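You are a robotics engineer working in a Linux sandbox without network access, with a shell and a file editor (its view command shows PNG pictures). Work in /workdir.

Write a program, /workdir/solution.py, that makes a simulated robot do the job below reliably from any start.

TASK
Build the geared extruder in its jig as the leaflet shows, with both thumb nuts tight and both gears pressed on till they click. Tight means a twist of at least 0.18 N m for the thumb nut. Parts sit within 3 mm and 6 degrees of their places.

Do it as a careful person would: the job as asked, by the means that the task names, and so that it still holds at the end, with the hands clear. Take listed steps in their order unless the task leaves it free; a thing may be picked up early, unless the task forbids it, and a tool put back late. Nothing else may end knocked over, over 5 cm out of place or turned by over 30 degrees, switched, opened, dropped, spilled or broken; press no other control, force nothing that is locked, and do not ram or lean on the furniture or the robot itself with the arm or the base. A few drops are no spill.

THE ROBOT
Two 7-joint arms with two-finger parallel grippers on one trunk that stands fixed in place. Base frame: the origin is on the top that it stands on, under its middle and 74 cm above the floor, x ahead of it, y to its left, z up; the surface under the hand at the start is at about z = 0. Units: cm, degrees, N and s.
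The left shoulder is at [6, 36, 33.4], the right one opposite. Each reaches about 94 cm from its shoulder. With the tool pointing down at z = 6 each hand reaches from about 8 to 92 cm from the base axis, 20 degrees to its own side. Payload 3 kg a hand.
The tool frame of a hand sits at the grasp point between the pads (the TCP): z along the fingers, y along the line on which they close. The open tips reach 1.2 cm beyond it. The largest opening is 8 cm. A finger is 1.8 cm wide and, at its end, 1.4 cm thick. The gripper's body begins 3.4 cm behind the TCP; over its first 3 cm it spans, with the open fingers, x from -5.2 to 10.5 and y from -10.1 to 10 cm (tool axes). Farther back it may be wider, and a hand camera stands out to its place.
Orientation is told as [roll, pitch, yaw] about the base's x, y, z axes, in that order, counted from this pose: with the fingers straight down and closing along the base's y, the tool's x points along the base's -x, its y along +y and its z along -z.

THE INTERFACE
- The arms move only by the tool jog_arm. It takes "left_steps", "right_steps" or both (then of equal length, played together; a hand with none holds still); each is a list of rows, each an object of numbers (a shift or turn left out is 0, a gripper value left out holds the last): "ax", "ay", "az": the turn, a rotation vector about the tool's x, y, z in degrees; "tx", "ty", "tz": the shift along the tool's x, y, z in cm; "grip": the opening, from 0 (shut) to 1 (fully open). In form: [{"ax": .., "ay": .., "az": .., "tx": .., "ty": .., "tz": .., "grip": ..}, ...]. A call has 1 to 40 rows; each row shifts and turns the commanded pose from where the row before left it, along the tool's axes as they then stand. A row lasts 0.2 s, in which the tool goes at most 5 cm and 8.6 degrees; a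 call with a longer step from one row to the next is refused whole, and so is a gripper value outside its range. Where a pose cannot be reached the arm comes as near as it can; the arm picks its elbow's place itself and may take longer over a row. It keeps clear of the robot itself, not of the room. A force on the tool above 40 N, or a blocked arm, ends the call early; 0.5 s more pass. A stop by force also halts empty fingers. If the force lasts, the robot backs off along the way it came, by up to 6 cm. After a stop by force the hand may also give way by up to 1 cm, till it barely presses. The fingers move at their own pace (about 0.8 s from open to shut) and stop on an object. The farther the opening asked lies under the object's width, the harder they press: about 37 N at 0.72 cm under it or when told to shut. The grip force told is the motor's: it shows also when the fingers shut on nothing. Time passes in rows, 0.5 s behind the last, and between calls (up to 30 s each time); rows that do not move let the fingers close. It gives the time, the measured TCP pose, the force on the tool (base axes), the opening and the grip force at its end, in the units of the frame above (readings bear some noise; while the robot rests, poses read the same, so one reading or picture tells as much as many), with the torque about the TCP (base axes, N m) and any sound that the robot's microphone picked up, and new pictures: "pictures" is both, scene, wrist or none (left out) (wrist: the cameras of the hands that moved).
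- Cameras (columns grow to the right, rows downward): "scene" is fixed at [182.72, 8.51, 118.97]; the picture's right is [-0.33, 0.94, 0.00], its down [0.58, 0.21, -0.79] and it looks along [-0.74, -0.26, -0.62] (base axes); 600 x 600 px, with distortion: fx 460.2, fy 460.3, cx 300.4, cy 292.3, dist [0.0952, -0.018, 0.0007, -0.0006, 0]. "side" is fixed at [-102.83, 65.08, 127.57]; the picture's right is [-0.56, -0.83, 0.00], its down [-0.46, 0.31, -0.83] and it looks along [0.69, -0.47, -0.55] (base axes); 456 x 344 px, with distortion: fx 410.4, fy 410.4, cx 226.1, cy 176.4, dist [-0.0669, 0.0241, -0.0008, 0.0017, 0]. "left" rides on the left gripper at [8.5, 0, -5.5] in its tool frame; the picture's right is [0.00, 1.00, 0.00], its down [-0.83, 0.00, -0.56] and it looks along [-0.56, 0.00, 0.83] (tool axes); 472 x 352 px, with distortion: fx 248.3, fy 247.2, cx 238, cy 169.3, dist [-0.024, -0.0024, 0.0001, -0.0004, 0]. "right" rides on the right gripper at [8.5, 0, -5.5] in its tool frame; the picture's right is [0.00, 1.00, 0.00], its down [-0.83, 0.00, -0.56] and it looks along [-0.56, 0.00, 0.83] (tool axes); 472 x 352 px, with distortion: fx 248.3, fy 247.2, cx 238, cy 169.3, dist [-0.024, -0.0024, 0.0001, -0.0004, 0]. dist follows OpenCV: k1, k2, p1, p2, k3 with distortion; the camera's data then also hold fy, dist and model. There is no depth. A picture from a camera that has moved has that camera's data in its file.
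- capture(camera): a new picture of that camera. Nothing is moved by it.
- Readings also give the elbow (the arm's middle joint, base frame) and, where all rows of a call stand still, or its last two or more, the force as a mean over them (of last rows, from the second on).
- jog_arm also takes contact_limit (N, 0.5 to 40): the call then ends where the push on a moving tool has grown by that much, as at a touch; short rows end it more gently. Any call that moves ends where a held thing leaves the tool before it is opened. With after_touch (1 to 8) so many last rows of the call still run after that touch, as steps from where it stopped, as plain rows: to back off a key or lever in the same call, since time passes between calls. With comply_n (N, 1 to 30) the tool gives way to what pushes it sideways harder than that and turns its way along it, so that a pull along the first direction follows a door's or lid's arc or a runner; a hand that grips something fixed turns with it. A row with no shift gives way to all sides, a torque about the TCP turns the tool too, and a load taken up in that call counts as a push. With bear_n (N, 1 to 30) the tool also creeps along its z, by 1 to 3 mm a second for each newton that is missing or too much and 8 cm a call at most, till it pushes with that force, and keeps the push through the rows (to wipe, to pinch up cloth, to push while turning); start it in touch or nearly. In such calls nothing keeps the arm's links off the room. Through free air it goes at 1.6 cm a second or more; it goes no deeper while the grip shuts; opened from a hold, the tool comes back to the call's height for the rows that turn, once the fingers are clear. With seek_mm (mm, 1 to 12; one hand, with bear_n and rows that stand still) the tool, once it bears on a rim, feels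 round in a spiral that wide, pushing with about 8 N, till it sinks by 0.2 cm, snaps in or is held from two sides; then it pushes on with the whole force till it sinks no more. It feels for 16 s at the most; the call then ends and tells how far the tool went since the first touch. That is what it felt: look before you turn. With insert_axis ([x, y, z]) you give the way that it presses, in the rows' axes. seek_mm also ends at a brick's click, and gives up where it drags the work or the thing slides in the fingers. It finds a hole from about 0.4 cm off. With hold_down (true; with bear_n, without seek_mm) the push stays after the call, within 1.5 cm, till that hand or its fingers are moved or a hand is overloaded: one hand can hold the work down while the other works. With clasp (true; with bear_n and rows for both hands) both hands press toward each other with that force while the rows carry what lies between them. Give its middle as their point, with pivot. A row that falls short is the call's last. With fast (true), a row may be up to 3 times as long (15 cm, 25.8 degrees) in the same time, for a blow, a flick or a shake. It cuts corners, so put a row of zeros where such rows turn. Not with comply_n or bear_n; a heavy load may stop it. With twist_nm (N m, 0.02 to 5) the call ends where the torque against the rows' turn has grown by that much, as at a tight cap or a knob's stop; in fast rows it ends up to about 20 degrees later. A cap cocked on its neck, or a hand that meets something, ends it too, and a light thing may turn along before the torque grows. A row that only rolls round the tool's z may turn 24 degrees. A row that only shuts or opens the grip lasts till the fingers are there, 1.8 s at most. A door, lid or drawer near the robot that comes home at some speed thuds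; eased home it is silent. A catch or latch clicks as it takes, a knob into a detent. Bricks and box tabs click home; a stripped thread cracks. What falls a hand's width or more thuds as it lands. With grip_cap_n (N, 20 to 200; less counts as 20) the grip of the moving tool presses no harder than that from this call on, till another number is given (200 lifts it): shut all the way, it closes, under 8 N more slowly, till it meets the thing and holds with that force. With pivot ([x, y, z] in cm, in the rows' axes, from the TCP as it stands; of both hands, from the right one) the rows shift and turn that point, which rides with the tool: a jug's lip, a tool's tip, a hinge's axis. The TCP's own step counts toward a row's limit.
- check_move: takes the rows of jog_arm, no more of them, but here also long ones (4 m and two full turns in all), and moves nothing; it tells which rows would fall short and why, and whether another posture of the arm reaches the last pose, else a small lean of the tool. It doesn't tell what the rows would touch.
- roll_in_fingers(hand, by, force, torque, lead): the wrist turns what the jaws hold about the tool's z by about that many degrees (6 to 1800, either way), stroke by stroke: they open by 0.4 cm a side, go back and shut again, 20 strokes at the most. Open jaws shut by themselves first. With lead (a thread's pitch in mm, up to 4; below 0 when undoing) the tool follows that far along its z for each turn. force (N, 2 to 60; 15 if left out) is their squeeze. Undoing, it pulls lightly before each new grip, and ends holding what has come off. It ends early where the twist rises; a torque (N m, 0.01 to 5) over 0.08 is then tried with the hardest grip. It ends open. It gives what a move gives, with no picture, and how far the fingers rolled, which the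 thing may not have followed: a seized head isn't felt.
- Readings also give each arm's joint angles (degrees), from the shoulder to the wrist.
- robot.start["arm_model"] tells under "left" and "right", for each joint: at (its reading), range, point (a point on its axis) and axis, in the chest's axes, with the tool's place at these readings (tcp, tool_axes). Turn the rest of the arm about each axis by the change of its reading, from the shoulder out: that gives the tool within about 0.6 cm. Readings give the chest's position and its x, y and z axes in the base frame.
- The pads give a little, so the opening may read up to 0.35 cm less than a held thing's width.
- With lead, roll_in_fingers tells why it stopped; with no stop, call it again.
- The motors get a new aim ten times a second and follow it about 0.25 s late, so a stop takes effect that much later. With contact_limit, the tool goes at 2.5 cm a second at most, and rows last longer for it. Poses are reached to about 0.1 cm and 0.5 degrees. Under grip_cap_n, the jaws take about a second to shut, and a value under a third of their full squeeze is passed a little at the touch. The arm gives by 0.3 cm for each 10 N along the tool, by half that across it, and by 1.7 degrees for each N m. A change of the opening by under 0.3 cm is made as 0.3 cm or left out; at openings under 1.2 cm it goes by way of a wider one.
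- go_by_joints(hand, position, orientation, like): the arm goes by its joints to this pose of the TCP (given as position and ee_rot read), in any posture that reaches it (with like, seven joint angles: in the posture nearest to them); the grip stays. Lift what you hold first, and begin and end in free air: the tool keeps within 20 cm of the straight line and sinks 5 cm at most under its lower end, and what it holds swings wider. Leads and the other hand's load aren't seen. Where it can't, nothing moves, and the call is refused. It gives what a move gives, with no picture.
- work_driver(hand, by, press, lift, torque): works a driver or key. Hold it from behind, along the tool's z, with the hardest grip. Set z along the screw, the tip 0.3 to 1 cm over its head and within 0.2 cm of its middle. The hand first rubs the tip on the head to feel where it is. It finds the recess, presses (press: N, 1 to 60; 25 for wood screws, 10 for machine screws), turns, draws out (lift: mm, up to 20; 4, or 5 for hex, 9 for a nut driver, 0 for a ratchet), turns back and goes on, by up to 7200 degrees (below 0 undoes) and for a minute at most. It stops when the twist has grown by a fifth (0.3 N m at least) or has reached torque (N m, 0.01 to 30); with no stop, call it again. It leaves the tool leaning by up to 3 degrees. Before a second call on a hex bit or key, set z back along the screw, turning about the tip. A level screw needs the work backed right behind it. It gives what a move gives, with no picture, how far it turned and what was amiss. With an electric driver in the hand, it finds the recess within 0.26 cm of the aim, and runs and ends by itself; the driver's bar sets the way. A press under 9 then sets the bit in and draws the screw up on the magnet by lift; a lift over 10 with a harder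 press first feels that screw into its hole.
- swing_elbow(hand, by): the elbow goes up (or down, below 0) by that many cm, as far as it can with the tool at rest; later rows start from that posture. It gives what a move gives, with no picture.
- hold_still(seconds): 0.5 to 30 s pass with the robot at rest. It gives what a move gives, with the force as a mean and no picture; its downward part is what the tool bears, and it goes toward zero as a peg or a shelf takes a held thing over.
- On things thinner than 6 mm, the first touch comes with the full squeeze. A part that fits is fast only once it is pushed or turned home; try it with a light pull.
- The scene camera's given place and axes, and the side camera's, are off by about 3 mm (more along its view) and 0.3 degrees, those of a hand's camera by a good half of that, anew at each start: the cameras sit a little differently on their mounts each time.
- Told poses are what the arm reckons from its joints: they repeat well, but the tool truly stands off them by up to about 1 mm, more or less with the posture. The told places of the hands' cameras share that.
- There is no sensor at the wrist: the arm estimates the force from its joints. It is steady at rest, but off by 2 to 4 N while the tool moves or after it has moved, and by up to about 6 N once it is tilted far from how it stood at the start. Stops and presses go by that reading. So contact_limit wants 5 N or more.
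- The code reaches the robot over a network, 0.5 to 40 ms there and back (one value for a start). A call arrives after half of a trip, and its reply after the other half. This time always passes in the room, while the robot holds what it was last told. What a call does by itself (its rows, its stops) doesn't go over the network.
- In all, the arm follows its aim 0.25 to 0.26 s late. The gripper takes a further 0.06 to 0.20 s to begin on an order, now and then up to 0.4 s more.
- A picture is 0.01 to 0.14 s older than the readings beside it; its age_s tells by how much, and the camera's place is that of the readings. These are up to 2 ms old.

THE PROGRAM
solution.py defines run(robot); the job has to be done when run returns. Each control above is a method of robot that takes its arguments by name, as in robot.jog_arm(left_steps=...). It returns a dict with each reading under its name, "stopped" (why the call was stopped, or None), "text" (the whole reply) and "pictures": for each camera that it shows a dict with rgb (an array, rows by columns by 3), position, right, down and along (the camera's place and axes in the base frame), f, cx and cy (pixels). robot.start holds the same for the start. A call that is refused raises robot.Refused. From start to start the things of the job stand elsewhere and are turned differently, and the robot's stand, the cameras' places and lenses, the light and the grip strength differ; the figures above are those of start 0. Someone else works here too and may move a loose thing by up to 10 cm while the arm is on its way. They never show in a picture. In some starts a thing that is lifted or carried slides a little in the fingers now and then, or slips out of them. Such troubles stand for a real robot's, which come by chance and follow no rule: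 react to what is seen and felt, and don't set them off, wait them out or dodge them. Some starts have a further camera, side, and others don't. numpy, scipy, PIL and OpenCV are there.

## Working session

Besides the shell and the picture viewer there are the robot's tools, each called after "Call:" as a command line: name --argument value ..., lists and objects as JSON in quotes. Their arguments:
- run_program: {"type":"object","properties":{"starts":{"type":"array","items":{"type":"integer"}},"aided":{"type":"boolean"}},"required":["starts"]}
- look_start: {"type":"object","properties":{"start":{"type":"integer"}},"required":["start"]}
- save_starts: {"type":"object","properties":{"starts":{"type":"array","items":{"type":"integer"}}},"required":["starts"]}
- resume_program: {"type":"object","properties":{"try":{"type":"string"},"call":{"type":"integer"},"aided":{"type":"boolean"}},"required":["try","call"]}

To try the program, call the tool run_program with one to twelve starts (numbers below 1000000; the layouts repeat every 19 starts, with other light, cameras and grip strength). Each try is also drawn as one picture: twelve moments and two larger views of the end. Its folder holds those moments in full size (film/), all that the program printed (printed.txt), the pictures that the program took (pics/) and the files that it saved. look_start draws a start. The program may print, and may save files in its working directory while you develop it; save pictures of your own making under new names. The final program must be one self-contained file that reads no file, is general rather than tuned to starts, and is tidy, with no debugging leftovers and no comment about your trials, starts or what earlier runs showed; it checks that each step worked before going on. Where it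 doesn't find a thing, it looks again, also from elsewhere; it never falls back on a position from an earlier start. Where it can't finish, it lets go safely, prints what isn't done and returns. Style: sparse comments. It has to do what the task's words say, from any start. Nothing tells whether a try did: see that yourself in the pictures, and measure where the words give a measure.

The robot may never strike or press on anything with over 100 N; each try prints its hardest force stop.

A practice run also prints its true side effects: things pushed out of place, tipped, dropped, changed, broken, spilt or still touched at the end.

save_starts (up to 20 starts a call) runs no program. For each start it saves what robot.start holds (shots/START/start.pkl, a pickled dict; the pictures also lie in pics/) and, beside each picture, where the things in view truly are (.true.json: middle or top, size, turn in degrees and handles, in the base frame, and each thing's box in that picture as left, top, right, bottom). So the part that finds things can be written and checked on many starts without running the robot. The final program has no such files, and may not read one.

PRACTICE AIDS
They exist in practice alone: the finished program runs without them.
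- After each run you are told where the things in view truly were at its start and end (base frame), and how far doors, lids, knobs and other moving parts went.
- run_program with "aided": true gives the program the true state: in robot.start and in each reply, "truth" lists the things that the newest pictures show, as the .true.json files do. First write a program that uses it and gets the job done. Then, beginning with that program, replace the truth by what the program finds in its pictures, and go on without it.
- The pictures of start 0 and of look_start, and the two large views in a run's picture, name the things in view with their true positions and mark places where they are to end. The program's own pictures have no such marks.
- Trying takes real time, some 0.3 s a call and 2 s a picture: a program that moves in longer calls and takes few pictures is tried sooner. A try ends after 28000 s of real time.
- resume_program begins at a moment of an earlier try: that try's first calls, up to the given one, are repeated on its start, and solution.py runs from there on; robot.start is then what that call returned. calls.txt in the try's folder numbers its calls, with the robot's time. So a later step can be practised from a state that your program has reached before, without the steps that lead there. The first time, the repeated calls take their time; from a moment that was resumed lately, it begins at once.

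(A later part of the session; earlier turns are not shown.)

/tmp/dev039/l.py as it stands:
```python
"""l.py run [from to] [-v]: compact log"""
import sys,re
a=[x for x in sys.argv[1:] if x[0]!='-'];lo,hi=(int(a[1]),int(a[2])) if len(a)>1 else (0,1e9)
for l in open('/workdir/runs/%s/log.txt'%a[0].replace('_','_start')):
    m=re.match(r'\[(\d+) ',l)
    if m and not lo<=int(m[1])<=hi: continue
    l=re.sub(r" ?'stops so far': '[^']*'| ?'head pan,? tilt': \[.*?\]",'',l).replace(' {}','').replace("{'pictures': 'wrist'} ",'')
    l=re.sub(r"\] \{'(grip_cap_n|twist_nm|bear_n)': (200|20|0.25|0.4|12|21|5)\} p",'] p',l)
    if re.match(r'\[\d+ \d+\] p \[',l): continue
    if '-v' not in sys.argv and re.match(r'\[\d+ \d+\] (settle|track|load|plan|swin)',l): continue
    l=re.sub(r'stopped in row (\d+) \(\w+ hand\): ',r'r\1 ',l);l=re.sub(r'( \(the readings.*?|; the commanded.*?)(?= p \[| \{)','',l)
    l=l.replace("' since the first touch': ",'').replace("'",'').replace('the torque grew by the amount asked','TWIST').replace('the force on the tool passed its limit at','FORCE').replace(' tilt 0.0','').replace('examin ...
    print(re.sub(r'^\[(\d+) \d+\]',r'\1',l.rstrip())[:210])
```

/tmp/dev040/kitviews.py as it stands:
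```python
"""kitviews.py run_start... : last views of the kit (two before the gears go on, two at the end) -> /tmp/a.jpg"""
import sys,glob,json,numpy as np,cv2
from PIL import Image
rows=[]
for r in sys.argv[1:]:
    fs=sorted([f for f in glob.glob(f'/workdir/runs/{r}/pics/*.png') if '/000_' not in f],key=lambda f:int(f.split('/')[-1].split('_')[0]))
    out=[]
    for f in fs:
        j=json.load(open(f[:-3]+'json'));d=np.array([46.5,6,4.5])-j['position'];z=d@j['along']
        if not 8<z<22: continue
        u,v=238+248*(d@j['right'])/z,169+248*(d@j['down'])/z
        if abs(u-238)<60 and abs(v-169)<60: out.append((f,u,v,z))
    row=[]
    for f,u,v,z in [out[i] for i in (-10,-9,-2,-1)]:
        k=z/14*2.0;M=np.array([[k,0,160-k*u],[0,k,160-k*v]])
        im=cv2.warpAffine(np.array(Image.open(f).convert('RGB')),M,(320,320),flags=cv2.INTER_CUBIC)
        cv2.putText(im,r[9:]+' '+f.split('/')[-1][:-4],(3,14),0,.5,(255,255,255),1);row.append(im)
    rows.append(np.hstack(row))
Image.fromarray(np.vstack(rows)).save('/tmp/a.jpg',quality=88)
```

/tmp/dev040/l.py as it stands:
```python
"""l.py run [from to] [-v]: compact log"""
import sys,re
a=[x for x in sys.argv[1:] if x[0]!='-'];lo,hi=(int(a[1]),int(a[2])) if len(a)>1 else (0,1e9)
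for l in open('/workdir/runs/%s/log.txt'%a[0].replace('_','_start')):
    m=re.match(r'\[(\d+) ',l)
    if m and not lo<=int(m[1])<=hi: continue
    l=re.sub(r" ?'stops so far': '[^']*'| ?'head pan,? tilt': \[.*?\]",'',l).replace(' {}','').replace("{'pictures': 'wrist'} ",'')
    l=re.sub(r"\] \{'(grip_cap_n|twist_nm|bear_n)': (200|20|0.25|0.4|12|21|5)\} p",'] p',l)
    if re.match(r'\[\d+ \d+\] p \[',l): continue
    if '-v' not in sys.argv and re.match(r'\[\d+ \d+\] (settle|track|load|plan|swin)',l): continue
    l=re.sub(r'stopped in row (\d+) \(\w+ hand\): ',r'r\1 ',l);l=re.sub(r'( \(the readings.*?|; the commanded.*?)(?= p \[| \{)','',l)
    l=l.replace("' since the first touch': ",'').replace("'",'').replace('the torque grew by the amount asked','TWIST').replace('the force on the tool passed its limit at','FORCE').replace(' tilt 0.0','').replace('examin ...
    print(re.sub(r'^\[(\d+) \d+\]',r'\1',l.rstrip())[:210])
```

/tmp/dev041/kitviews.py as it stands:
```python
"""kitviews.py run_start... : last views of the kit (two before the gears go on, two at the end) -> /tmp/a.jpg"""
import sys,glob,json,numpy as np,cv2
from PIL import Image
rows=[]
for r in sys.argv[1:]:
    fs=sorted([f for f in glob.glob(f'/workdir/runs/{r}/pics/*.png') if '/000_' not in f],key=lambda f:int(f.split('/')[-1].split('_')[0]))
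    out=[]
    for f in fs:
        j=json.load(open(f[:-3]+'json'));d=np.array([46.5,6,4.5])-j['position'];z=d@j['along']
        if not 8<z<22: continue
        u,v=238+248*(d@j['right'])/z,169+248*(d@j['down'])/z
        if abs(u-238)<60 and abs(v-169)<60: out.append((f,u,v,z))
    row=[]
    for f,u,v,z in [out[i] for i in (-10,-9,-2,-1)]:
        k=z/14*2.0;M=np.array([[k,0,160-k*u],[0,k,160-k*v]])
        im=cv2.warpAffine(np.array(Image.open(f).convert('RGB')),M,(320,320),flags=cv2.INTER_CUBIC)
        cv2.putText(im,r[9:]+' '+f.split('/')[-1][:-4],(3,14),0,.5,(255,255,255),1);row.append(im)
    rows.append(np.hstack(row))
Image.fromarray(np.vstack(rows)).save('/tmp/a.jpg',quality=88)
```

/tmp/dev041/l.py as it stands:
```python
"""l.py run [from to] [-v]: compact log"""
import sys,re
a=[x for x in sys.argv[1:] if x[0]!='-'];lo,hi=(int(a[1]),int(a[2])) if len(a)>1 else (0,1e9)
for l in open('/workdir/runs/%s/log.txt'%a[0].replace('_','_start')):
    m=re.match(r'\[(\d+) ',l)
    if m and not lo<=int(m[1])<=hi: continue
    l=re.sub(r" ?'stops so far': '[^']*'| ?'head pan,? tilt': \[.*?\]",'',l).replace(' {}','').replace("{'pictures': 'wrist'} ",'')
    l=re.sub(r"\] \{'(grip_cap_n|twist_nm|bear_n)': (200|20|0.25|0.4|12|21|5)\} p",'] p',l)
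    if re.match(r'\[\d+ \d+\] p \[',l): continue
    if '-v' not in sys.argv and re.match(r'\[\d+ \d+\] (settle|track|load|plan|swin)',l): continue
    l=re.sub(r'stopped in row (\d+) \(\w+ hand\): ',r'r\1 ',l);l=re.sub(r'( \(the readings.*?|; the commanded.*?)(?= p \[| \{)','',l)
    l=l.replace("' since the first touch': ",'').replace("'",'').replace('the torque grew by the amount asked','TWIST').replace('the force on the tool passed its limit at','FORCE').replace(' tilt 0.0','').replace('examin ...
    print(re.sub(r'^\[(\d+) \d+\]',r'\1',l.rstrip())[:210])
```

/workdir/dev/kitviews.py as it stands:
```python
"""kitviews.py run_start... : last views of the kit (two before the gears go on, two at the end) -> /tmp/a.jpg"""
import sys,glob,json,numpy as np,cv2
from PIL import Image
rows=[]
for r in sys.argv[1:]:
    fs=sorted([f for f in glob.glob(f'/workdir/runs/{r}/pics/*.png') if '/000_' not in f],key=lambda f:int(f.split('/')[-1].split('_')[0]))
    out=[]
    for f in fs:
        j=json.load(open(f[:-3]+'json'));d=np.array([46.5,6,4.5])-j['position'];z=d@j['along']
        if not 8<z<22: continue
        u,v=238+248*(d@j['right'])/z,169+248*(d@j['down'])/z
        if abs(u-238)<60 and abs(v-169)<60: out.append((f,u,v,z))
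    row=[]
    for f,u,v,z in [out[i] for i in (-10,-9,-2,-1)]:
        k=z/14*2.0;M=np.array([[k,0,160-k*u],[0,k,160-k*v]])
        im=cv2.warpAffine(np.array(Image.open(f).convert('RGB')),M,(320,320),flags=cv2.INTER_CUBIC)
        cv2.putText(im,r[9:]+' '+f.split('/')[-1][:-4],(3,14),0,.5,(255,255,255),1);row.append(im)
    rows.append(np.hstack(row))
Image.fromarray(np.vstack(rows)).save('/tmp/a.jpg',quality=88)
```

```bash
cd /workdir && sed -n 1,330p dev/p7_job.py
```

```text
# ---------------------------------------------------------------- the job

# seat: the part's place in the kit's axes; on: the step whose part it goes onto; entry: how high over the seat it
# meets that; short: how high over the seat the fingers let go; width, yaws, tips: how they may hold it;
# press: the point on the part, the opening and the force with which the finger tips press it home.
Step = namedtuple("Step", "name kind seat on entry short width yaws tips press")
FIRM, LIGHT = 30, 12
STEPS = {step.name: step for step in (
    Step("motor", MOTOR, (MOTOR_X, 0, 0.5), None, 1.7, 0,
         4.2, (0, 180), [(0, 0, 2.2)], None),
    Step("shaft bearing", BEARING, (SHAFT_X, 0, DECK), None, 0.4, 0.1,
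         2.4, (0,), [(0, 0, 0.4)], ((0, 0, 0.8), 1.2, FIRM)),
    Step("drive shaft", SHAFT, (SHAFT_X, 0, DECK), "shaft bearing", 0.8, 0,
         0.8, (0,), [(0, 0, 2.75)], None),
    Step("idler arm", IDLER, (*PIVOT, DECK), None, 1.5, 0.15,
         1.4, (90, -90), [(0, -0.35, 0.2)], ((0, 0.1, 0.8), 1.2, LIGHT)),
    Step("idler bearing", BEARING, (*np.add(PIVOT, IDLER_PIN), DECK + 0.8), "idler arm", 1.0, 0.42,
         2.4, (0,), [(0, 0, 0.3)], ((0, 0, 0.8), 1.2, FIRM)),
    Step("spring", SPRING, (-5.6, 2.0, DECK + 0.6), None, 1.05, 0.58,
         2.2, (-90,), [(0, 0.2, -0.05)], None),
    Step("filament guide", GUIDE, (*SOCKET, DECK), None, 0.5, 0.1,
         1.4, (-90, 90), [(0, -0.25, 1.5)], None),
    Step("cover plate", COVER, (0, 0, POST_TOP), None, 2.7, 0,
         4.4, (0, 180), [(0.6, 0, -0.3), (0.6, 0, 0.15)], ((0.6, 0, 0.6), 2.5, LIGHT)),
    Step("first thumb nut", NUT, (STUDS_X[0], 0, COVER_TOP), None, 0.65, 0,
         2.6, (55,), [(0, 0, 0.3)], None),
    Step("second thumb nut", NUT, (STUDS_X[1], 0, COVER_TOP), None, 0.65, 0,
         2.6, (55,), [(0, 0, 0.3)], None),
    Step("small gear", PINION, (MOTOR_X, 0, 5.1), "motor", 1.8, 0.2,
         1.5, (0,), [(0, 0, 1.15)], ((0, 0, 2.1), 0, FIRM)),
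    Step("large gear", WHEEL, (SHAFT_X, 0, 5.1), "drive shaft", 2.0, 0.2,
         2.4, (0,), [(0, 0, 1.15)], ((0, 0, 2.1), 1.2, FIRM)),
)}
# The leaflet's order. A step that is named again is looked over again, since later work can shift its part.
ORDER = ("motor", "shaft bearing", "drive shaft", "idler arm", "idler bearing", "idler arm", "spring",
         "filament guide", "cover plate", "first thumb nut", "second thumb nut", "filament guide",
         "small gear", "large gear", "filament guide")
LOCKING = {NUT: "is not tight", PINION: "has not clicked", WHEEL: "has not clicked"}
SNUG, TIGHT = 0.25, 0.4  # N m
STROKE, LEAD = 116, 0.1


def grasps_for(step):
    return np.array([pose(np.add(tips, EZ * 1.2), tool_axes(yaw)) for tips in step.tips for yaw in step.yaws])


def sticks(step):
    """Whether the part, once started, would take the kit along if it were lifted."""
    return step.kind is BEARING or step.kind in LOCKING


def misfit(part, goal):
    """How far the part is from the goal: sideways, in height and in degrees, other than as it is free to turn."""
    point = np.zeros(3) if part.kind is IDLER else part.shape.middle()
    away = apply(part.T, point) - apply(goal, point)
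    angle = part.kind.tilt(part.T, goal)
    if part.kind in (MOTOR, GUIDE, COVER):
        angle = min(norm(rotvec(inv(goal) @ part.T @ S)) for S in part.kind.alike)
    return norm(away[:2]), away[2], angle


class Builder:
    def __init__(self, robot):
        self.robot = robot
        self.arms = Arm(robot, "left"), Arm(robot, "right")
        self.world = None
        self.built, self.shunned = {}, []

    # ---- getting about

    def go(self, poses):
        reply = self.arm.follow(poses)
        if reply["stopped"] or self.arm.off(poses[-1]) > 1.5:
            raise Mishap(f"the arm did not get there ({reply['stopped']})")
        self.arm.raise_elbow()

    def travel(self, goal):
        """Goes up, across and down, high enough to clear any loose part wherever it has been put."""
        arm, start = self.arm, self.arm.T
        relief = Relief(self.world.bodies(arm.load) if self.world else [], pole=6)  # the arm itself avoids the pole
        loose = [p for p in self.world.loose() if p is not arm.load] if self.world else []
        floor = max([apply(p.T, p.shape.corners)[:, 2].max() for p in loose if p.kind is not SHAFT], default=0)
        cargo = apply(arm.held, arm.load.shape.wire) if arm.load else EZ[None] * 1.2
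        stride = 2.5 if arm.load else 4.0
        for height in np.arange(min(start[2, 3], goal[2, 3]), 50):
            high = [shifted(T, EZ * max(0, height - T[2, 3])) for T in (start, goal)]
            way = np.array(arm.way(*high, 0.8))
            lowest = apply_each(way, cargo)
            if max(arm.lifts(relief, way, 0, round(arm.gap, 1))[-1].max(), relief.lifts(lowest)[-1].max(),
                   floor - lowest[..., 2].min()) < -1:
                break
        corners = [start] + high + [goal]
        legs = [arm.way(a, b, stride) for a, b in zip(corners, corners[1:]) if not np.allclose(a, b)]
        self.go(sum(legs, []) or [goal])

    def use(self, arm):
        if arm is not self.arm:
            self.travel(self.arm.home)
            self.arm = arm
        if not arm.calibrated:
            self.calibrate([])

    def look_from(self, tool):
        self.travel(tool)
        return self.arm.look()

    # ---- looking

    def calibrate(self, views):
        """Finds how the camera sits on the hand, from views all round the frame."""
        arm, frame = self.arm, self.world.frame
        views = list(views)
        for yaw, pitch in ((0, 25), (0, 0), (-90, 0), (-175, 0)):
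            R = tool_axes(yaw * arm.sign, pitch)
            views.append(self.look_from(camera_pose(frame.middle() - 17 * R @ GAZE, R)))
        T, arm.mount = calibrate(views, frame.T, arm.mount)
        self.world.move_kit(T)
        arm.calibrated = True

    def wide_view(self, x, y):
        """A view from high over this point, or from as near to there as the arm gets."""
        options = list(product(range(-20, 21), (20, 10, 0)))
        tools = np.array([camera_pose((x + ahead, y, 29), tool_axes(0, pitch)) for ahead, pitch in options])
        costs = self.arm.strain(tools) + [abs(ahead) + 0.25 * (20 - pitch) for ahead, pitch in options]
        return self.look_from(tools[costs.argmin()])

    def survey_views(self, aside=0.0):
        x, y, _ = apply(self.world.board.T, (0, -6, 0))
        return [self.wide_view(x + ahead, y + aside) for ahead in (-32, -14, 4, 21)]

    def find_kit(self):
        for arm in self.arms:
            arm.rise(max(0, arm.home[2, 3] - arm.T[2, 3]), 3.5)
        self.arms[1].move(self.arms[1].home)
        for x, y in ((40, 0), (50, 12), (30, 12), (45, -12)):
            overview = self.look_from(camera_pose((x, y, 42), tool_axes(0, 20)))
            score, T = find_frame(overview)
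            if score > 0.3:
                break
        else:
            raise Mishap("the frame is not to be seen")
        world = self.world = World(T)
        self.calibrate([overview])
        world.board.T = world.frame.T
        views = self.survey_views()
        world.fit_furniture([overview] + views)
        for kind in WANTED:
            score, T = world.spot(kind, views)
            if score > 1.4 * kind.sure:
                world.parts.append(Body(kind, T))

    def viewpoints(self, arm, part):
        """The tool's poses from which the arm can see the part closely, with a cost for each."""
        place, near = part.middle(), 13.5 + 0.6 * part.shape.radius()
        outward = unit(np.cross(place - arm.shoulder, EZ))
        tools, costs = [], []
        for yaw, lean, farther in product(range(0, 360, 20), (-20, 0, 15, 30), (0, 3, 7)):
            R = rot(outward * lean) @ tool_axes(yaw)
            eye = place - (near + farther) * R @ GAZE
            tools.append(camera_pose(eye, R))
            costs.append(0.015 * abs(lean) + 0.2 * farther + 2 * ramp(angle_between(R @ GAZE, -EZ), 40, 70)
                         + 4 * self.world.hidden_share(part, eye))
        tools = np.array(tools)
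        clear = arm.lifts(self.world.relief(), tools, 0, OPEN)[-1] < -1
        return tools, np.where(clear, costs + arm.strain(tools), np.inf)

    def close_views(self, part):
        tools, costs = self.viewpoints(self.arm, part)
        if np.isfinite(costs).sum() < 4:
            self.use(self.arms[self.arm is self.arms[0]])
            tools, costs = self.viewpoints(self.arm, part)
        views = []
        for _ in range(2 * np.isfinite(costs).any()):
            best = np.argmin(costs + np.abs(self.arm.twist(tools) - self.arm.twist(self.arm.T)) / 150)
            try:
                views.append(self.look_from(tools[best]))
            except Mishap as mishap:
                print(f"Looking at the {part.kind.name}: {mishap}")
            costs = costs + 4 * ramp(norm(tools[:, :3, :3] @ GAZE - tools[best, :3, :3] @ GAZE), 0.7, 0)
        return views

    def study(self, part):
        """Takes a close look at a part; tells whether it is there."""
        world, views = self.world, self.close_views(part)
        if norm(part.middle() - world.frame.middle()) < 9:
            world.follow_frame(views)
        score, T = world.examine(part, views)
        place = apply(T, part.shape.middle())
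        needed = 1.5 if norm(place - part.middle()) > 0.8 else 1.2 if part.seat is None else 0.7
        twin = any(p.kind is part.kind and norm(p.middle() - place) < 0.6 for p in world.bodies(part))
        if twin or score < needed * part.kind.sure + 0.1 * (part.kind in (BEARING, IDLER)):
            return False
        part.T = T
        return True

    def search(self, kind, near=None):
        """Looks for a part round where it was last, and then all over the table."""
        def around():
            return [self.wide_view(max(near[0] - 6, 14), max(near[1], -6) + aside) for aside in (-5, 5)]

        looks = [partial(self.survey_views, aside) for aside in (7, -5, 20)]
        for look in looks if near is None else [around] + looks:
            views, dismissed = look(), []
            for _ in range(3):
                score, T = self.world.spot(kind, views, dismissed, fallen=True)
                if score < 0.8 * kind.sure:
                    break
                part = Body(kind, T)
                self.world.parts.append(part)
                if self.study(part):
                    return part
                self.world.parts.remove(part)
                dismissed.append(part.middle())
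        raise Mishap("it is not to be seen")

    # ---- planning

    def seat_of(self, step):
        frame = self.world.frame.T
        T = frame @ pose(step.seat)
        if step.on:
            place = apply(self.built[step.on].T, np.subtract(step.seat, STEPS[step.on].seat) + EZ * step.entry)
            T = shifted(T, (place - T[:3, 3]) * (1, 1, 0))
        if step.kind is WHEEL:  # its teeth go between those of the small gear
            phase = wrap(yaw_of(inv(frame) @ self.built["small gear"].T), PINION.period)
            T = T @ pose(yaw=-phase * WHEEL.period / PINION.period)
        return T @ pose(yaw=-1.0 * (step.kind is IDLER))

    def entered(self, part, step):
        aside, proud, angle = misfit(part, self.seat_of(step))
        return aside < 0.6 and -0.6 < proud < step.entry + 0.25 and angle < 45

    def free_places(self, part):
        """A few clear patches of the board on which to set a part down, the best first."""
        relief, radius = self.world.relief(part), part.shape.radius()
        places = apply(self.world.board.T, lattice((25, 10, 0), 1) + (0, -3, 0))
        around = places[:, None] + lattice((11, 11, 0), 0.5)
        heights, away = relief.maps[3][tuple(relief.cell(around).T)].T - BOARD, norm(around - places[:, None])
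        room, headroom = (np.where(blocked, away, 11).min(1) for blocked in (np.abs(heights) > 0.2, heights > 4.5))
        merit, found = room.clip(0, radius + 4) + 0.25 * headroom - 0.03 * norm(places - part.middle()), []
        for _ in range(3):
            found.append(places[merit.argmax()])
            merit = merit - 9 * (norm(places - found[-1]) < 9)
        return found

    def plan_direct(self, part, step, arms, relief):
        """The best way to take the part as the step needs it held."""
        grasps, plans = grasps_for(step), []
        for arm in arms:
            costs = arm.strain(self.seat_of(step) @ grasps) + 0.3 * np.arange(len(grasps)) + self.bother(arm)
            plans.append(plan_pick(part, grasps, [step.width] * len(grasps), costs, arm, relief, self.shunned))
        return min(plans, key=lambda plan: plan.cost)

    def bother(self, arm):
        return 0.6 * (arm is not self.arm) + 0.3 * (not arm.calibrated)

    def plan(self, part, step, arms):
        """How to take the part, the grasp, and where to set it down first if it cannot be taken as the step needs."""
        relief, kind, stages = self.world.relief(part), part.kind, []

        def cheapest(body, takers):
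            plan = self.plan_direct(body, step, takers, relief)
            options = [(plan, grasps_for(step)[plan.index or 0], None)]
            for arm, costs, goals in (stage for stage in stages if stage[0] in takers):
                plan = plan_pick(body, *grasps_of(kind)[:2], costs, arm, relief, self.shunned)
                options.append((plan, grasps_of(kind)[0][plan.index or 0], goals[plan.index or 0]))
            return min(options, key=lambda option: option[0].cost)

        def worth(T):
            uneven = relief.lifts(apply(T, kind.shape.wire))[2] > 0.15
            return 99 if uneven else min(cheapest(Body(kind, T), self.arms)[0].cost, 99)

        def goals_for(rests, leans):
            return np.array([World.resting(kind, place, S[:3, :3] @ lean @ R, BOARD)
                             for place, R, S, lean in product(self.free_places(part), rests, spins(12), leans)])

        best = cheapest(part, arms)
        for rests, enough in ((kind.rests[:1], 2.5), (kind.rests, 15)):
            if best[0].cost > enough:
                worths = [worth(T) + 0.6 * enough for T in goals_for(rests, [np.eye(3)])]
                for leans, extra in (([np.eye(3)], 0), (kind.leans, 5)):
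                    if leans and best[0].cost > enough + extra:
                        goals = goals_for(rests, leans)
                        costs = np.repeat(worths, len(leans)) + extra + np.linspace(0, 0.6, len(goals))
                        for arm in self.arms:
                            stages.append((arm, *plan_rests(kind, goals, costs + self.bother(arm), arm, relief)))
                        best = cheapest(part, arms)
        return best

    # ---- handling

    def take(self, part, plan, grasp):
        arm, pick = self.arm, plan.pick
        up = unit(EZ - pick[:3, 1] * pick[2, 1])
        clear = np.max((apply(part.T, part.shape.corners) - pick[:3, 3]) @ up) + 1.5
        self.travel(shifted(pick, up * (clear + 1.5)))
        score, T = self.world.track(part, [arm.look()], 0.4, 1.0)
        if score < part.kind.sure:
            raise Mishap("it is no longer where it was")
        pick, part.T = T @ inv(part.T) @ pick, T @ plan.relabel
        arm.grip(plan.gap)
        if arm.settle(shifted(pick, up * clear)):
            arm.settle(pick)
        if arm.off(pick) > 0.4:
            raise Mishap("the fingers met something beside it")
        before = arm.T
        arm.grip(0, grip_cap_n=200)
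        if not -0.45 < arm.gap - plan.width < 0.25 + 0.08 * plan.width or arm.gap < 0.15:
            raise Mishap("the fingers did not close on it")
        arm.load, arm.width = part, min(arm.gap, plan.width)
        part.seat, part.placed, part.worked, part.locked = None, False, 0, False
        arm.held = shifted(inv(grasp), apply(inv(before), pick[:3, 3]) * (1, 0, 1))
        arm.move(shifted(arm.T, up * 3), 0.6)
        self.check_load(arm.look())

    def check_load(self, view):
        """Sees how the part now lies in the fingers."""
        arm, part = self.arm, self.arm.load
        sights, axes = self.world.sights([view], part.kind, part.middle(), part), arm.T[:3, :3]
        T = refine(sights, part.T, spread=(0.03, 0.03, 0.003, 0.05, 0.1, 0.2), axes=axes, reaches=(4, 3, 2, 2, 1.5))
        _, slid = climb(sights, T, [axes[:, 1]], [axes[:, 2]], (10, 5, 2))
        slid = refine(sights, slid, spread=(0.02, 0.03, 0.3, 0.1, 5, 0.2), axes=axes)
        if match(sights, slid)[0] > match(sights, T)[0] + 0.05:
            T = slid
        arm.held, part.T = inv(arm.T) @ T, T

    def let_go(self, wider=0.4):
        arm = self.arm
        arm.load = None
```

```bash
cd /workdir && sed -n 330,601p dev/p7_job.py
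```

```text
        arm.load = None
        arm.grip(arm.gap + wider)
        arm.rise(3.5)
        arm.grip(OPEN)

    def set_down(self, goal):
        arm = self.arm
        self.travel(shifted(goal @ inv(arm.held), EZ * 2))
        self.check_load(arm.look())
        tool = goal @ inv(arm.held)
        arm.settle(shifted(tool, EZ * 0.6))
        arm.feel(shifted(tool, -EZ * 0.3), 0.1)
        self.let_go(1.0)

    def hover(self, step):
        """Holds the part over its seat and looks; gives the tool's pose with which it would be seated."""
        arm, world = self.arm, self.world
        self.travel(shifted(self.seat_of(step) @ inv(arm.held), EZ * (step.entry + 2)))
        view = arm.look()
        self.check_load(view)
        world.follow_frame([view])
        return self.seat_of(step) @ inv(arm.held)

    def caught(self):
        """Whether the held part is stopped on both sides, and so has gone onto its pin or shaft."""
        arm, here, stops = self.arm, self.arm.T, []
        for side in (1, -1):
            if arm.feel(here @ pose(EY * 0.55 * side), 0.05):
                stops.append(arm.T)
        arm.feel(blend(*stops, 0.5) if len(stops) == 2 else here, 0.1)
        return len(stops) == 2

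    def insert(self, step):
        """Lowers the held part to its seat, and feels for the way in if it does not go straight in."""
        arm = self.arm
        deep = step.short + np.clip(0.45 * (step.entry - step.short), 0.17, 0.4)
        widths = {NUT: (2,), SPRING: ()}.get(step.kind, (3, 4))
        for attempt in range(3):
            tool = self.hover(step)
            if arm.settle(shifted(tool, EZ * (step.entry + 0.35))):
                arm.feel(shifted(arm.T, EZ * (tool[2, 3] + (step.short or -0.2) - arm.T[2, 3])), 0.12)
            for width in widths:
                if deep < arm.T[2, 3] - tool[2, 3] < step.entry + 0.4:
                    if not arm.jog([{}] * 3, bear_n=9, seek_mm=width)["stopped"]:
                        arm.jog([{}] * 5, bear_n=1)
                        break
            away = arm.T[:3, 3] - tool[:3, 3]
            if step.kind is NUT and away[2] < step.entry + 0.4:  # its thread takes at a touch, and would lift the kit
                return
            if norm(away[:2]) < 0.6 and away[2] > -0.4:
                if away[2] < deep + 0.03 or (sticks(step) and self.caught()):
                    return
                if step.kind is SPRING and attempt and away[2] < step.entry + 0.25:
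                    return
            arm.rise(step.entry + 2 - away[2])
        raise Mishap("it does not go in")

    def nudge(self, part):
        """Slides a part that the fingers cannot get round to a freer place."""
        relief = self.world.relief(part)
        options = [(-cost - 3 * self.bother(arm), arm, *way) for arm in self.arms
                   for cost, *way in pushes(part, arm, relief)]
        if not options:
            raise Mishap("the fingers cannot get at it")
        _, arm, start, end = best_of(options)
        self.use(arm)
        self.reach_down(start, 0, 2)
        arm.feel(end, 0.3)
        part.T = shifted(part.T, (arm.T - start)[:3, 3] * 0.9)
        arm.feel(shifted(arm.T, unit((start - end)[:3, 3]) * 0.5))
        arm.rise(6)
        arm.grip(OPEN)

    def fetch(self, part, step):
        """Puts the part in, or else down in a way in which it can be taken better."""
        plan, grasp, rest = self.plan(part, step, self.arms)
        if plan.arm not in (None, self.arm):
            self.use(plan.arm)
            if not self.study(part):
                raise Mishap("it is no longer where it was")
            plan, grasp, rest = self.plan(part, step, [self.arm])
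        if np.isinf(plan.cost):
            self.nudge(part)
            return
        self.shunned.append(plan.pick)
        self.take(part, plan, grasp)
        self.shunned.pop()
        if rest is not None:
            self.set_down(rest)
            return
        self.arm.clicked = False
        self.insert(step)
        part.placed = step.kind in LOCKING
        if step.kind is NUT:
            self.arm.jog([{"az": STROKE / 14}] * 14, bear_n=5)
        self.let_go(0.7 if step.kind is NUT else 0.4)

    # ---- finishing

    def reach_down(self, tool, gap, clear):
        """Comes down to a pose from this far above it, with the fingers at this opening."""
        arm = self.arm
        self.travel(shifted(tool, EZ * (clear + 1.5)))
        arm.grip(gap)
        if arm.settle(shifted(tool, EZ * clear)):
            arm.settle(tool)
        if arm.off(tool) > 0.5:
            raise Mishap("the fingers met something on their way down")

    def press(self, part, step, proud):
        arm, (point, gap, force) = self.arm, step.press
        self.reach_down(self.seat_of(step) @ pose(np.add(point, EZ * (1.5 + max(proud, 0))), DOWN), gap, 0)
        for push in range(LIGHT, force + 1, 9):
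            arm.jog([{}] * 9, bear_n=push)
        if step.kind in LOCKING and not arm.clicked:
            arm.jog([{"tz": 0.04}] * 4)
        arm.jog([{}] * 9, bear_n=1)
        part.worked, part.locked = part.worked + 1, arm.clicked
        arm.rise(3)
        arm.grip(OPEN)

    def tighten(self, part, step, proud):
        """Runs the nut down stroke by stroke, till it withstands a twist well over the one asked for."""
        arm, seat = self.arm, self.seat_of(step) @ pose(np.add(step.tips[0], EZ * 1.2), DOWN)
        self.reach_down(shifted(seat, EZ * max(proud, 0)), 3.3, 1.6)
        snug = False
        for _ in range(32):
            away = apply(inv(arm.T), seat[:3, 3] + EZ * max(proud, 0.05))
            back = (yaw_of(arm.T @ inv(seat)) - STROKE / 2) / 6
            arm.jog([{"grip": 3.3 / OPEN}, dict(zip(ROW, away.tolist()))] + [{"az": back}] * 6 + [{}, {"grip": 0}],
                    grip_cap_n=200 if snug else 20)
            if abs(arm.gap - step.width) > 0.5:
                raise Mishap("it is not between the fingers")
            rows, twist = (40, TIGHT) if snug else (6, SNUG)
            resisted = "torque" in str(arm.jog([{"az": STROKE / rows}] * rows, twist_nm=twist)["stopped"])
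            part.locked = snug and resisted
            if part.locked:
                break
            snug = resisted
            proud -= LEAD * (STROKE / 2 - yaw_of(arm.T @ inv(seat))) / 360
        part.worked += 1
        self.let_go(0.9)

    def square_idler(self):
        """Swings the idler arm clear of the spring's place, by closing the fingers loosely round its paddle."""
        idler = self.world.frame.T @ pose((*PIVOT, DECK), yaw=-2.4)
        self.reach_down(idler @ pose((-0.06, 5.95, 2.5), tool_axes(-90)), 4.0, 1.2)
        self.arm.jog([{"grip": gap / OPEN} for gap in np.linspace(3.5, 1.45, 6).tolist()] + [{}])
        self.let_go(1.0)

    def centre_spring(self, part, step):
        """Slides a spring that leans on one end into its channel, by closing the fingers loosely round it."""
        self.square_idler()
        tool = shifted(self.seat_of(step) @ grasps_for(step)[0], EZ * (step.short + 0.12))
        aside = float(np.clip(apply(inv(tool), part.middle())[1], -0.3, 0.3))
        self.reach_down(tool @ pose(EY * aside), 3.6, 1.7)
        self.arm.jog([{"ty": -aside / 4, "grip": gap / OPEN} for gap in (3.1, 2.7, 2.3, 1.9)] + [{}])
        self.let_go(0.7)
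        part.worked += 1

    def right_guide(self):
        """Pushes the top of the filament guide back upright with one finger tip, beside its fitting."""
        arm, R = self.arm, rot(EX * -34 * ("large gear" in self.built)) @ DOWN
        way = [self.world.frame.T @ pose((SOCKET[0] + 1.25, SOCKET[1] + ahead, DECK + high), R) @ pose((0, -OPEN / 2, -1.2))
               for ahead, high in ((2.3, 1.45), (1.45, 1.45), (0.45, 1.75))]
        self.reach_down(way[0], OPEN, 3.5)
        if arm.settle(way[1]):
            arm.feel(way[2], 0.07)
        arm.move(way[0], 0.15)
        arm.rise(5)

    def advance(self, part, step):
        """Brings the part, as just seen, one move nearer to being built in; tells whether it already is."""
        aside, proud, angle = misfit(part, self.seat_of(step))
        if step.kind is NUT:  # it cannot lean on its stud
            angle = 0
        inside = self.entered(part, step) and angle < 15
        seated = inside and proud < 0.25 and angle < 10
        stuck = inside and sticks(step) and (proud < step.entry - 0.12 or step.kind is NUT)
        fast = seated and (part.locked or step.kind not in LOCKING)
        due = inside and part.worked < (1 if fast else 2 + stuck)
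        if inside and step.kind is IDLER and not -4.5 < yaw_of(inv(self.world.frame.T) @ part.T) < 0.6:
            self.square_idler()
        elif due and step.kind is NUT:
            self.tighten(part, step, proud)
        elif due and step.press and (sticks(step) or proud > 0.18):
            self.press(part, step, proud)
        elif seated:
            return True
        elif stuck or (part.locked and aside < 1):
            raise Mishap("it sticks short of its seat")
        elif step.kind is SPRING and self.entered(part, step) and part.worked < 2:
            self.centre_spring(part, step)
        elif step.kind is GUIDE and "cover plate" in self.built:
            if aside > 1.5:
                raise Mishap("it has left its socket, and the cover plate is in the way")
            self.right_guide()
        else:
            self.fetch(part, step)
        return False

    # ---- the whole

    def locate(self, part, step):
        """Looks closely at the part, or at any that the step can use; searches if it is not there."""
        if part not in self.world.parts:
            seat = self.seat_of(step)[:3, 3]
            part = min(self.world.loose(step.kind), key=lambda p: norm(p.middle() - seat), default=None)
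        if part is None:
            return self.search(step.kind)
        if not self.entered(part, step):
            part.T = shifted(part.T, EZ * min(0, self.world.relief(part).lifts(apply(part.T, part.shape.wire))[0]))
            self.use(self.plan(part, step, self.arms)[0].arm or self.arm)
        if self.study(part) or (self.entered(part, step) and self.study(part)):
            return part
        self.world.parts.remove(part)
        return self.search(step.kind, part.middle())

    def recover(self):
        """Puts down what the hand still holds, and gets the hand clear."""
        arm, part = self.arm, self.arm.load
        if part:
            try:
                arm.rise(3)
                self.set_down(World.resting(part.kind, self.free_places(part)[0], part.T[:3, :3], BOARD))
                return
            except (Mishap, self.robot.Refused) as mishap:
                print(f"{part.kind.name}: {mishap}")
        self.let_go(0.6)
        arm.untangle()

    def withdraw(self):
        for _ in range(3):
            try:
                if self.arm.load or self.arm.gap < OPEN - 0.5:
                    self.recover()
                return self.travel(self.arm.home)
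            except (Mishap, self.robot.Refused) as mishap:
                print(f"Withdrawing: {mishap}")

    def build(self, step):
        part, mishaps, self.shunned = self.built.pop(step.name, None), 0, []
        for _ in range(20):
            try:
                part = self.locate(part, step)
                if self.advance(part, step):
                    part.seat = inv(self.world.frame.T) @ part.T
                    self.built[step.name] = part
                    return
            except (Mishap, self.robot.Refused) as mishap:
                print(f"{step.name}: {mishap}")
                self.recover()
                mishaps += 1
                if mishaps > 7:
                    break
                if mishaps % 3 == 0 and part in self.world.loose() and not self.entered(part, step):
                    self.world.parts.remove(part)  # it may have been mistaken
        raise Mishap(f"the {step.name} could not be built in")


def run(robot):
    builder = Builder(robot)
    try:
        builder.find_kit()
        for name in ORDER:
            builder.build(STEPS[name])
    except Exception as error:
        print(f"Stopped: {error}.")
    builder.withdraw()
    faults = [f"the {name} is not built in" for name in STEPS if name not in builder.built]
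    faults += [f"the {name} {LOCKING[p.kind]}" for name, p in builder.built.items() if p.kind in LOCKING and not p.locked]
    print(f"Not done: {'; '.join(faults)}." if faults else "The extruder is built.")
```

```bash
cd /workdir && python3 dev/l.py 041_158 235 325 | cut -c1-200 | head -70; ls runs/041_start158/pics | sed -n 1,200p | tr '\n' ' '; cat dev/t2.py
```

```text
238 ex spring 0.57 [42.11 8.17 3.58] yaw 1.6 tilt 14.4 | true [42.0 8.2 3.6] yaw 0.0 tilt 34 err [0.11 -0.03 -0.02]
238 MISFIT [0.1 -0.02 13.44] kit [-5.62 2.1 2.78] yaw 1.9 tilt 14.4
238 >> centre_spring
238 >> square_idler
258 ex spring 0.60 [42.01 8.14 3.52] yaw 1.4 tilt 12.6 | true [42.0 8.2 3.6] yaw 0.0 tilt 34 err [0.01 -0.06 -0.08]
258 MISFIT [0.16 -0.08 11.61] kit [-5.75 2.07 2.72] yaw 1.6 tilt 12.6
258 >> centre_spring
258 >> square_idler
278 ex spring 0.58 [42.03 8.15 3.52] yaw 1.8 tilt 11.7 | true [42.0 8.2 3.6] yaw 0.0 tilt 34 err [0.03 -0.05 -0.08]
278 MISFIT [0.14 -0.07 11.84] kit [-5.72 2.07 2.73] yaw 2.1 tilt 11.7
278 >> nudge
278 PRINT spring: the fingers cannot get at it
278 >> recover
285 ex spring 0.55 [42.01 8.12 3.52] yaw 1.4 tilt 11.2 | true [42.0 8.2 3.6] yaw 0.0 tilt 34 err [0.01 -0.08 -0.08]
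285 MISFIT [0.13 -0.08 10.29] kit [-5.72 2.05 2.72] yaw 1.7 tilt 11.2
285 >> nudge
285 PRINT spring: the fingers cannot get at it
285 >> recover
292 ex spring 0.60 [42.02 8.14 3.51] yaw 1.6 tilt 11.2 | true [42.0 8.2 3.6] yaw 0.0 tilt 34 err [0.02 -0.06 -0.09]
292 MISFIT [0.14 -0.09 11.32] kit [-5.73 2.06 2.71] yaw 1.9 tilt 11.2
292 >> nudge
292 PRINT spring: the fingers cannot get at it
292 >> recover
299 ex spring 0.58 [42.01 8.11 3.48] yaw 1.5 tilt 12.0 | true [42.0 8.2 3.6] yaw 0.0 tilt 34 err [0.01 -0.09 -0.12]
299 MISFIT [0.13 -0.12 11.18] kit [-5.73 2.03 2.68] yaw 1.7 tilt 12.0
299 >> nudge
299 PRINT spring: the fingers cannot get at it
299 >> recover
306 ex spring 0.61 [42.01 8.11 3.47] yaw 1.8 tilt 12.2 | true [42.0 8.2 3.6] yaw 0.0 tilt 34 err [0.01 -0.09 -0.13]
306 MISFIT [0.16 -0.13 11.42] kit [-5.75 2.05 2.67] yaw 2.1 tilt 12.2
306 >> nudge
306 PRINT spring: the fingers cannot get at it
306 >> recover
313 ex spring 0.59 [42. 8.1 3.51] yaw 3.7 tilt 30.5 | true [42.0 8.2 3.6] yaw 0.0 tilt 34 err [0. -0.1 -0.09]
313 MISFIT [0.13 -0.09 10.53] kit [-5.72 2.04 2.71] yaw 3.9 tilt 30.5
313 >> nudge
313 PRINT spring: the fingers cannot get at it
313 >> recover
320 ex spring 0.57 [41.98 8.12 3.41] yaw -0.0 tilt 75.0 | true [42.0 8.2 3.6] yaw 0.0 tilt 34 err [-0.02 -0.08 -0.19]
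320 MISFIT [0.19 -0.18 0.23] kit [-5.79 2.04 2.62] yaw 0.2 tilt 75.0
320 === STEP 7 filament guide real 2574
324 ex filament guide 0.70 [61.07 -13.44 0.83] yaw 55.5 | true [60.5 -13.2 1.8] yaw -123.0 tilt 0 err [0.15 0.05 0.03]
000_left.json 000_left.png 000_right.json 000_right.png 000_scene.json 000_scene.png 000_side.json 000_side.png 006_left.json 006_left.png 009_left.json 009_left.png 011_left.json 011_left.png 014_left.json 014_left.png 016_left.json 016_left.png 019_left.json 019_left.png 021_left.json 021_left.png 024_left.json 024_left.png 027_left.json 027_left.png 030_left.json 030_left.png 034_left.json 034_left.png 036_left.json 036_left.png 045_left.json 045_left.png 048_left.json 048_left.png 058_left.json 058_left.png 060_left.json 060_left.png 064_left.json 064_left.png 066_left.json 066_left.png 069_left.json 069_left.png 076_left.json 076_left.png 079_left.json 079_left.png 089_left.json 089_left.png 092_left.json 092_left.png 105_left.json 105_left.png 107_left.json 107_left.png 110_left.json 110_left.png 112_left.json 112_left.png 114_left.json 114_left.png 121_left.json 121_left.png 124_left.json 124_left.png 132_left.json 132_left.png 134_left.json 134_left.png 137_left.json 137_left.png 139_left.json 139_left.png 141_left.json 141_left.png 148_left.json 148_left.png 151_left.json 151_left.png 159_left.json 159_left.png 162_left.json 162_left.png 164_left.json 164_left.png 172_left.json 172_left.png 174_left.json 174_left.png 182_left.json 182_left.png 184_left.json 184_left.png 188_right.json 188_right.png 190_right.json 190_right.png 192_right.json 192_right.png 194_right.json 194_right.png 197_right.json 197_right.png 199_right.json 199_right.png 202_right.json 202_right.png 208_right.json 208_right.png 211_right.json 211_right.png 219_right.json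 219_right.png 222_right.json 222_right.png 234_right.json 234_right.png 236_right.json 236_right.png 238_right.json 238_right.png 240_right.json 240_right.png 251_right.json 251_right.png 253_right.json 253_right.png 257_left.json 257_left.png 259_left.json 259_left.png 261_left.json 261_left.png 267_left.json 267_left.png 270_left.json 270_left.png 277_left.json 277_left.png 279_left.json 279_left.png 298_left.json 298_left.png 300_left.json 300_left.png 319_left.json 319_left.png 322_left.json 322_left.png 328_left.json 328_left.png 330_left.json 330_left.png 336_left.json 336_left.png 338_left.json 338_left.png 344_left.json 344_left.png 346_left.json 346_left.png 352_left.json 352_left.png 354_left.json 354_left.png 360_left.json 360_left.png 362_left.json 362_left.png 367_left.json 367_left.png 370_left.json 370_left.png 372_left.json 372_left.png 374_left.json 374_left.png 376_left.json 376_left.png 382_left.json 382_left.png 384_left.json 384_left.png 392_left.json 392_left.png 394_left.json 394_left.png 396_left.json 396_left.png 398_left.json 398_left.png 401_left.json 401_left.png 408_left.json 408_left.png 410_left.json 410_left.png exec(open('/workdir/dev/off.py').read())
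import time
class R: start=pickle.load(open('/workdir/shots/0/start.pkl','rb'))
def show(b,part,step):
    t=time.time();p,g,rest=b.plan(part,STEPS[step],b.arms)
    print(step,part.middle(),'%.1fs'%(time.time()-t),'NONE' if p.arm is None else ('%.2f'%p.cost,p.arm.side,'w %.1f lean %.0f'%(p.width,lean_of(p.pick)),'tips',apply(g,EZ*1.2),'direct' if rest is None else brief(rest)))
    return rest
b=Builder(R)
def setup(run,call):
    e=[e for e in events(run,'examine') if e.call==call][0];b.world=e.world
    b.built={n:e.world.parts[i] for n,i in e.state['built'].items()}
    t=time.time();sc,T=e.world.examine(e.part,e.views);e.part.T=T;print('%.1fs'%(time.time()-t),'%.2f'%sc,brief(T),e.part.middle(),e.true()['centre'],e.true()['tilt'])
    return e
def chain(e,step):
    for i in range(4):
        r=show(b,e.part,step)
        if r is None: break
        e.part.T=r
```

```bash
cd /workdir && cat dev/off.py | head -70; python3 dev/kitviews.py 041_start158
```

```text
"""offline replay: exec this. events(run) -> list of Ev(name, part, views, world, truth, call, load)"""
import glob,pickle,sys,types
sys.path.insert(0,'/workdir/dev')
for _f in sorted(glob.glob('/workdir/dev/p[0-9]_*.py')): exec(compile(open(_f).read(),_f,'exec'))
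from util import load,tile,save
np.set_printoptions(precision=2,suppress=True,linewidth=200)
KINDS={k.name:k for k in WANTED}
NM = {'motor': 'extruder motor', 'bearing': 'sealed bearing', 'spring': 'idler spring'}
def mkworld(s):
    w=World(s['frame']);w.board.T=s['board'];w.leaflet.T=s['leaflet']
    for n,T,seat in s['parts']:
        w.parts.append(Body(KINDS[n],T));w.parts[-1].seat=seat
    return w
class Ev:
    def __init__(s,run,pics,e):
        s.run=run;s.name,pi,s.metas,s.state,s.truth=e;s.pics=pics;s.world=mkworld(s.state);s.call=s.state['calls']
        s.part=s.world.parts[pi] if isinstance(pi,int) else s.world.frame if pi is None else None
        s.kind=s.part.kind if s.part else KINDS[pi]
    @property
    def views(s):
        if not hasattr(s,'_v'): s._v=[View(load(s.pics[i]),T,gap,s.state['arms'][side=='right'][0],wood) for i,T,gap,side,wood in s.metas]
        return s._v
    def true(s,T=None,kind=None):
        kind=kind or s.kind;T=s.part.T if T is None else T
        c=[t for t in s.truth if t['name']==NM.get(kind.name,kind.name)];m=apply(T,kind.shape.middle())
        return min(c,key=lambda t:norm(m-t['centre'])) if c else None
def events(run,name=None,kind=None):
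    d='/workdir/runs/'+run;ev=pickle.load(open(d+'/events.pkl','rb'))
    pics=sorted([f for f in glob.glob(d+'/pics/*.png') if '/000_' not in f and ('left' in f or 'right' in f)],key=lambda f:int(f.split('/')[-1].split('_')[0]))
    import json
    P=np.array([json.load(open(f[:-3]+'json'))['position'] for f in pics]);ms={m[0]:m for e in ev for m in e[2]};found={};off=0
    for i in sorted(ms):
        while norm(P[i+off]-apply(ms[i][1],CAMERA))>.8: off+=1
        found[i]=pics[i+off]
    pics=found
    out=[Ev(run,pics,e) for e in ev if name in (None,e[0])]
    return [e for e in out if kind in (None,e.kind)]
def brief(T): return '%s yaw %.1f tilt %.1f' % (T[:3, 3], yaw_of(T), angle_between(EZ, T[:3, 2]))
def draw(v,centre,r,items=(),px=400,text=''):
    """items: (sight,T)"""
    c=v.project(np.asarray(centre,float));k=px/(2*r);M=np.array([[k,0,px/2-k*c[0]],[0,k,px/2-k*c[1]]])
    im=cv2.warpAffine(v.image.clip(0,255).astype(np.uint8),M,(px,px),flags=cv2.INTER_CUBIC)
    for (sg,T),col in zip(items,[(0,255,255),(255,0,255),(0,255,0)]*5):
        for p in sg.edges(T)[1]:
            x,y=np.rint(M@np.r_[p,1]).astype(int)
            if 0<x<px and 0<y<px: im[y-1:y+1,x-1:x+1]=col
    cv2.putText(im,text,(3,14),0,.5,(255,255,255),1);return im
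```

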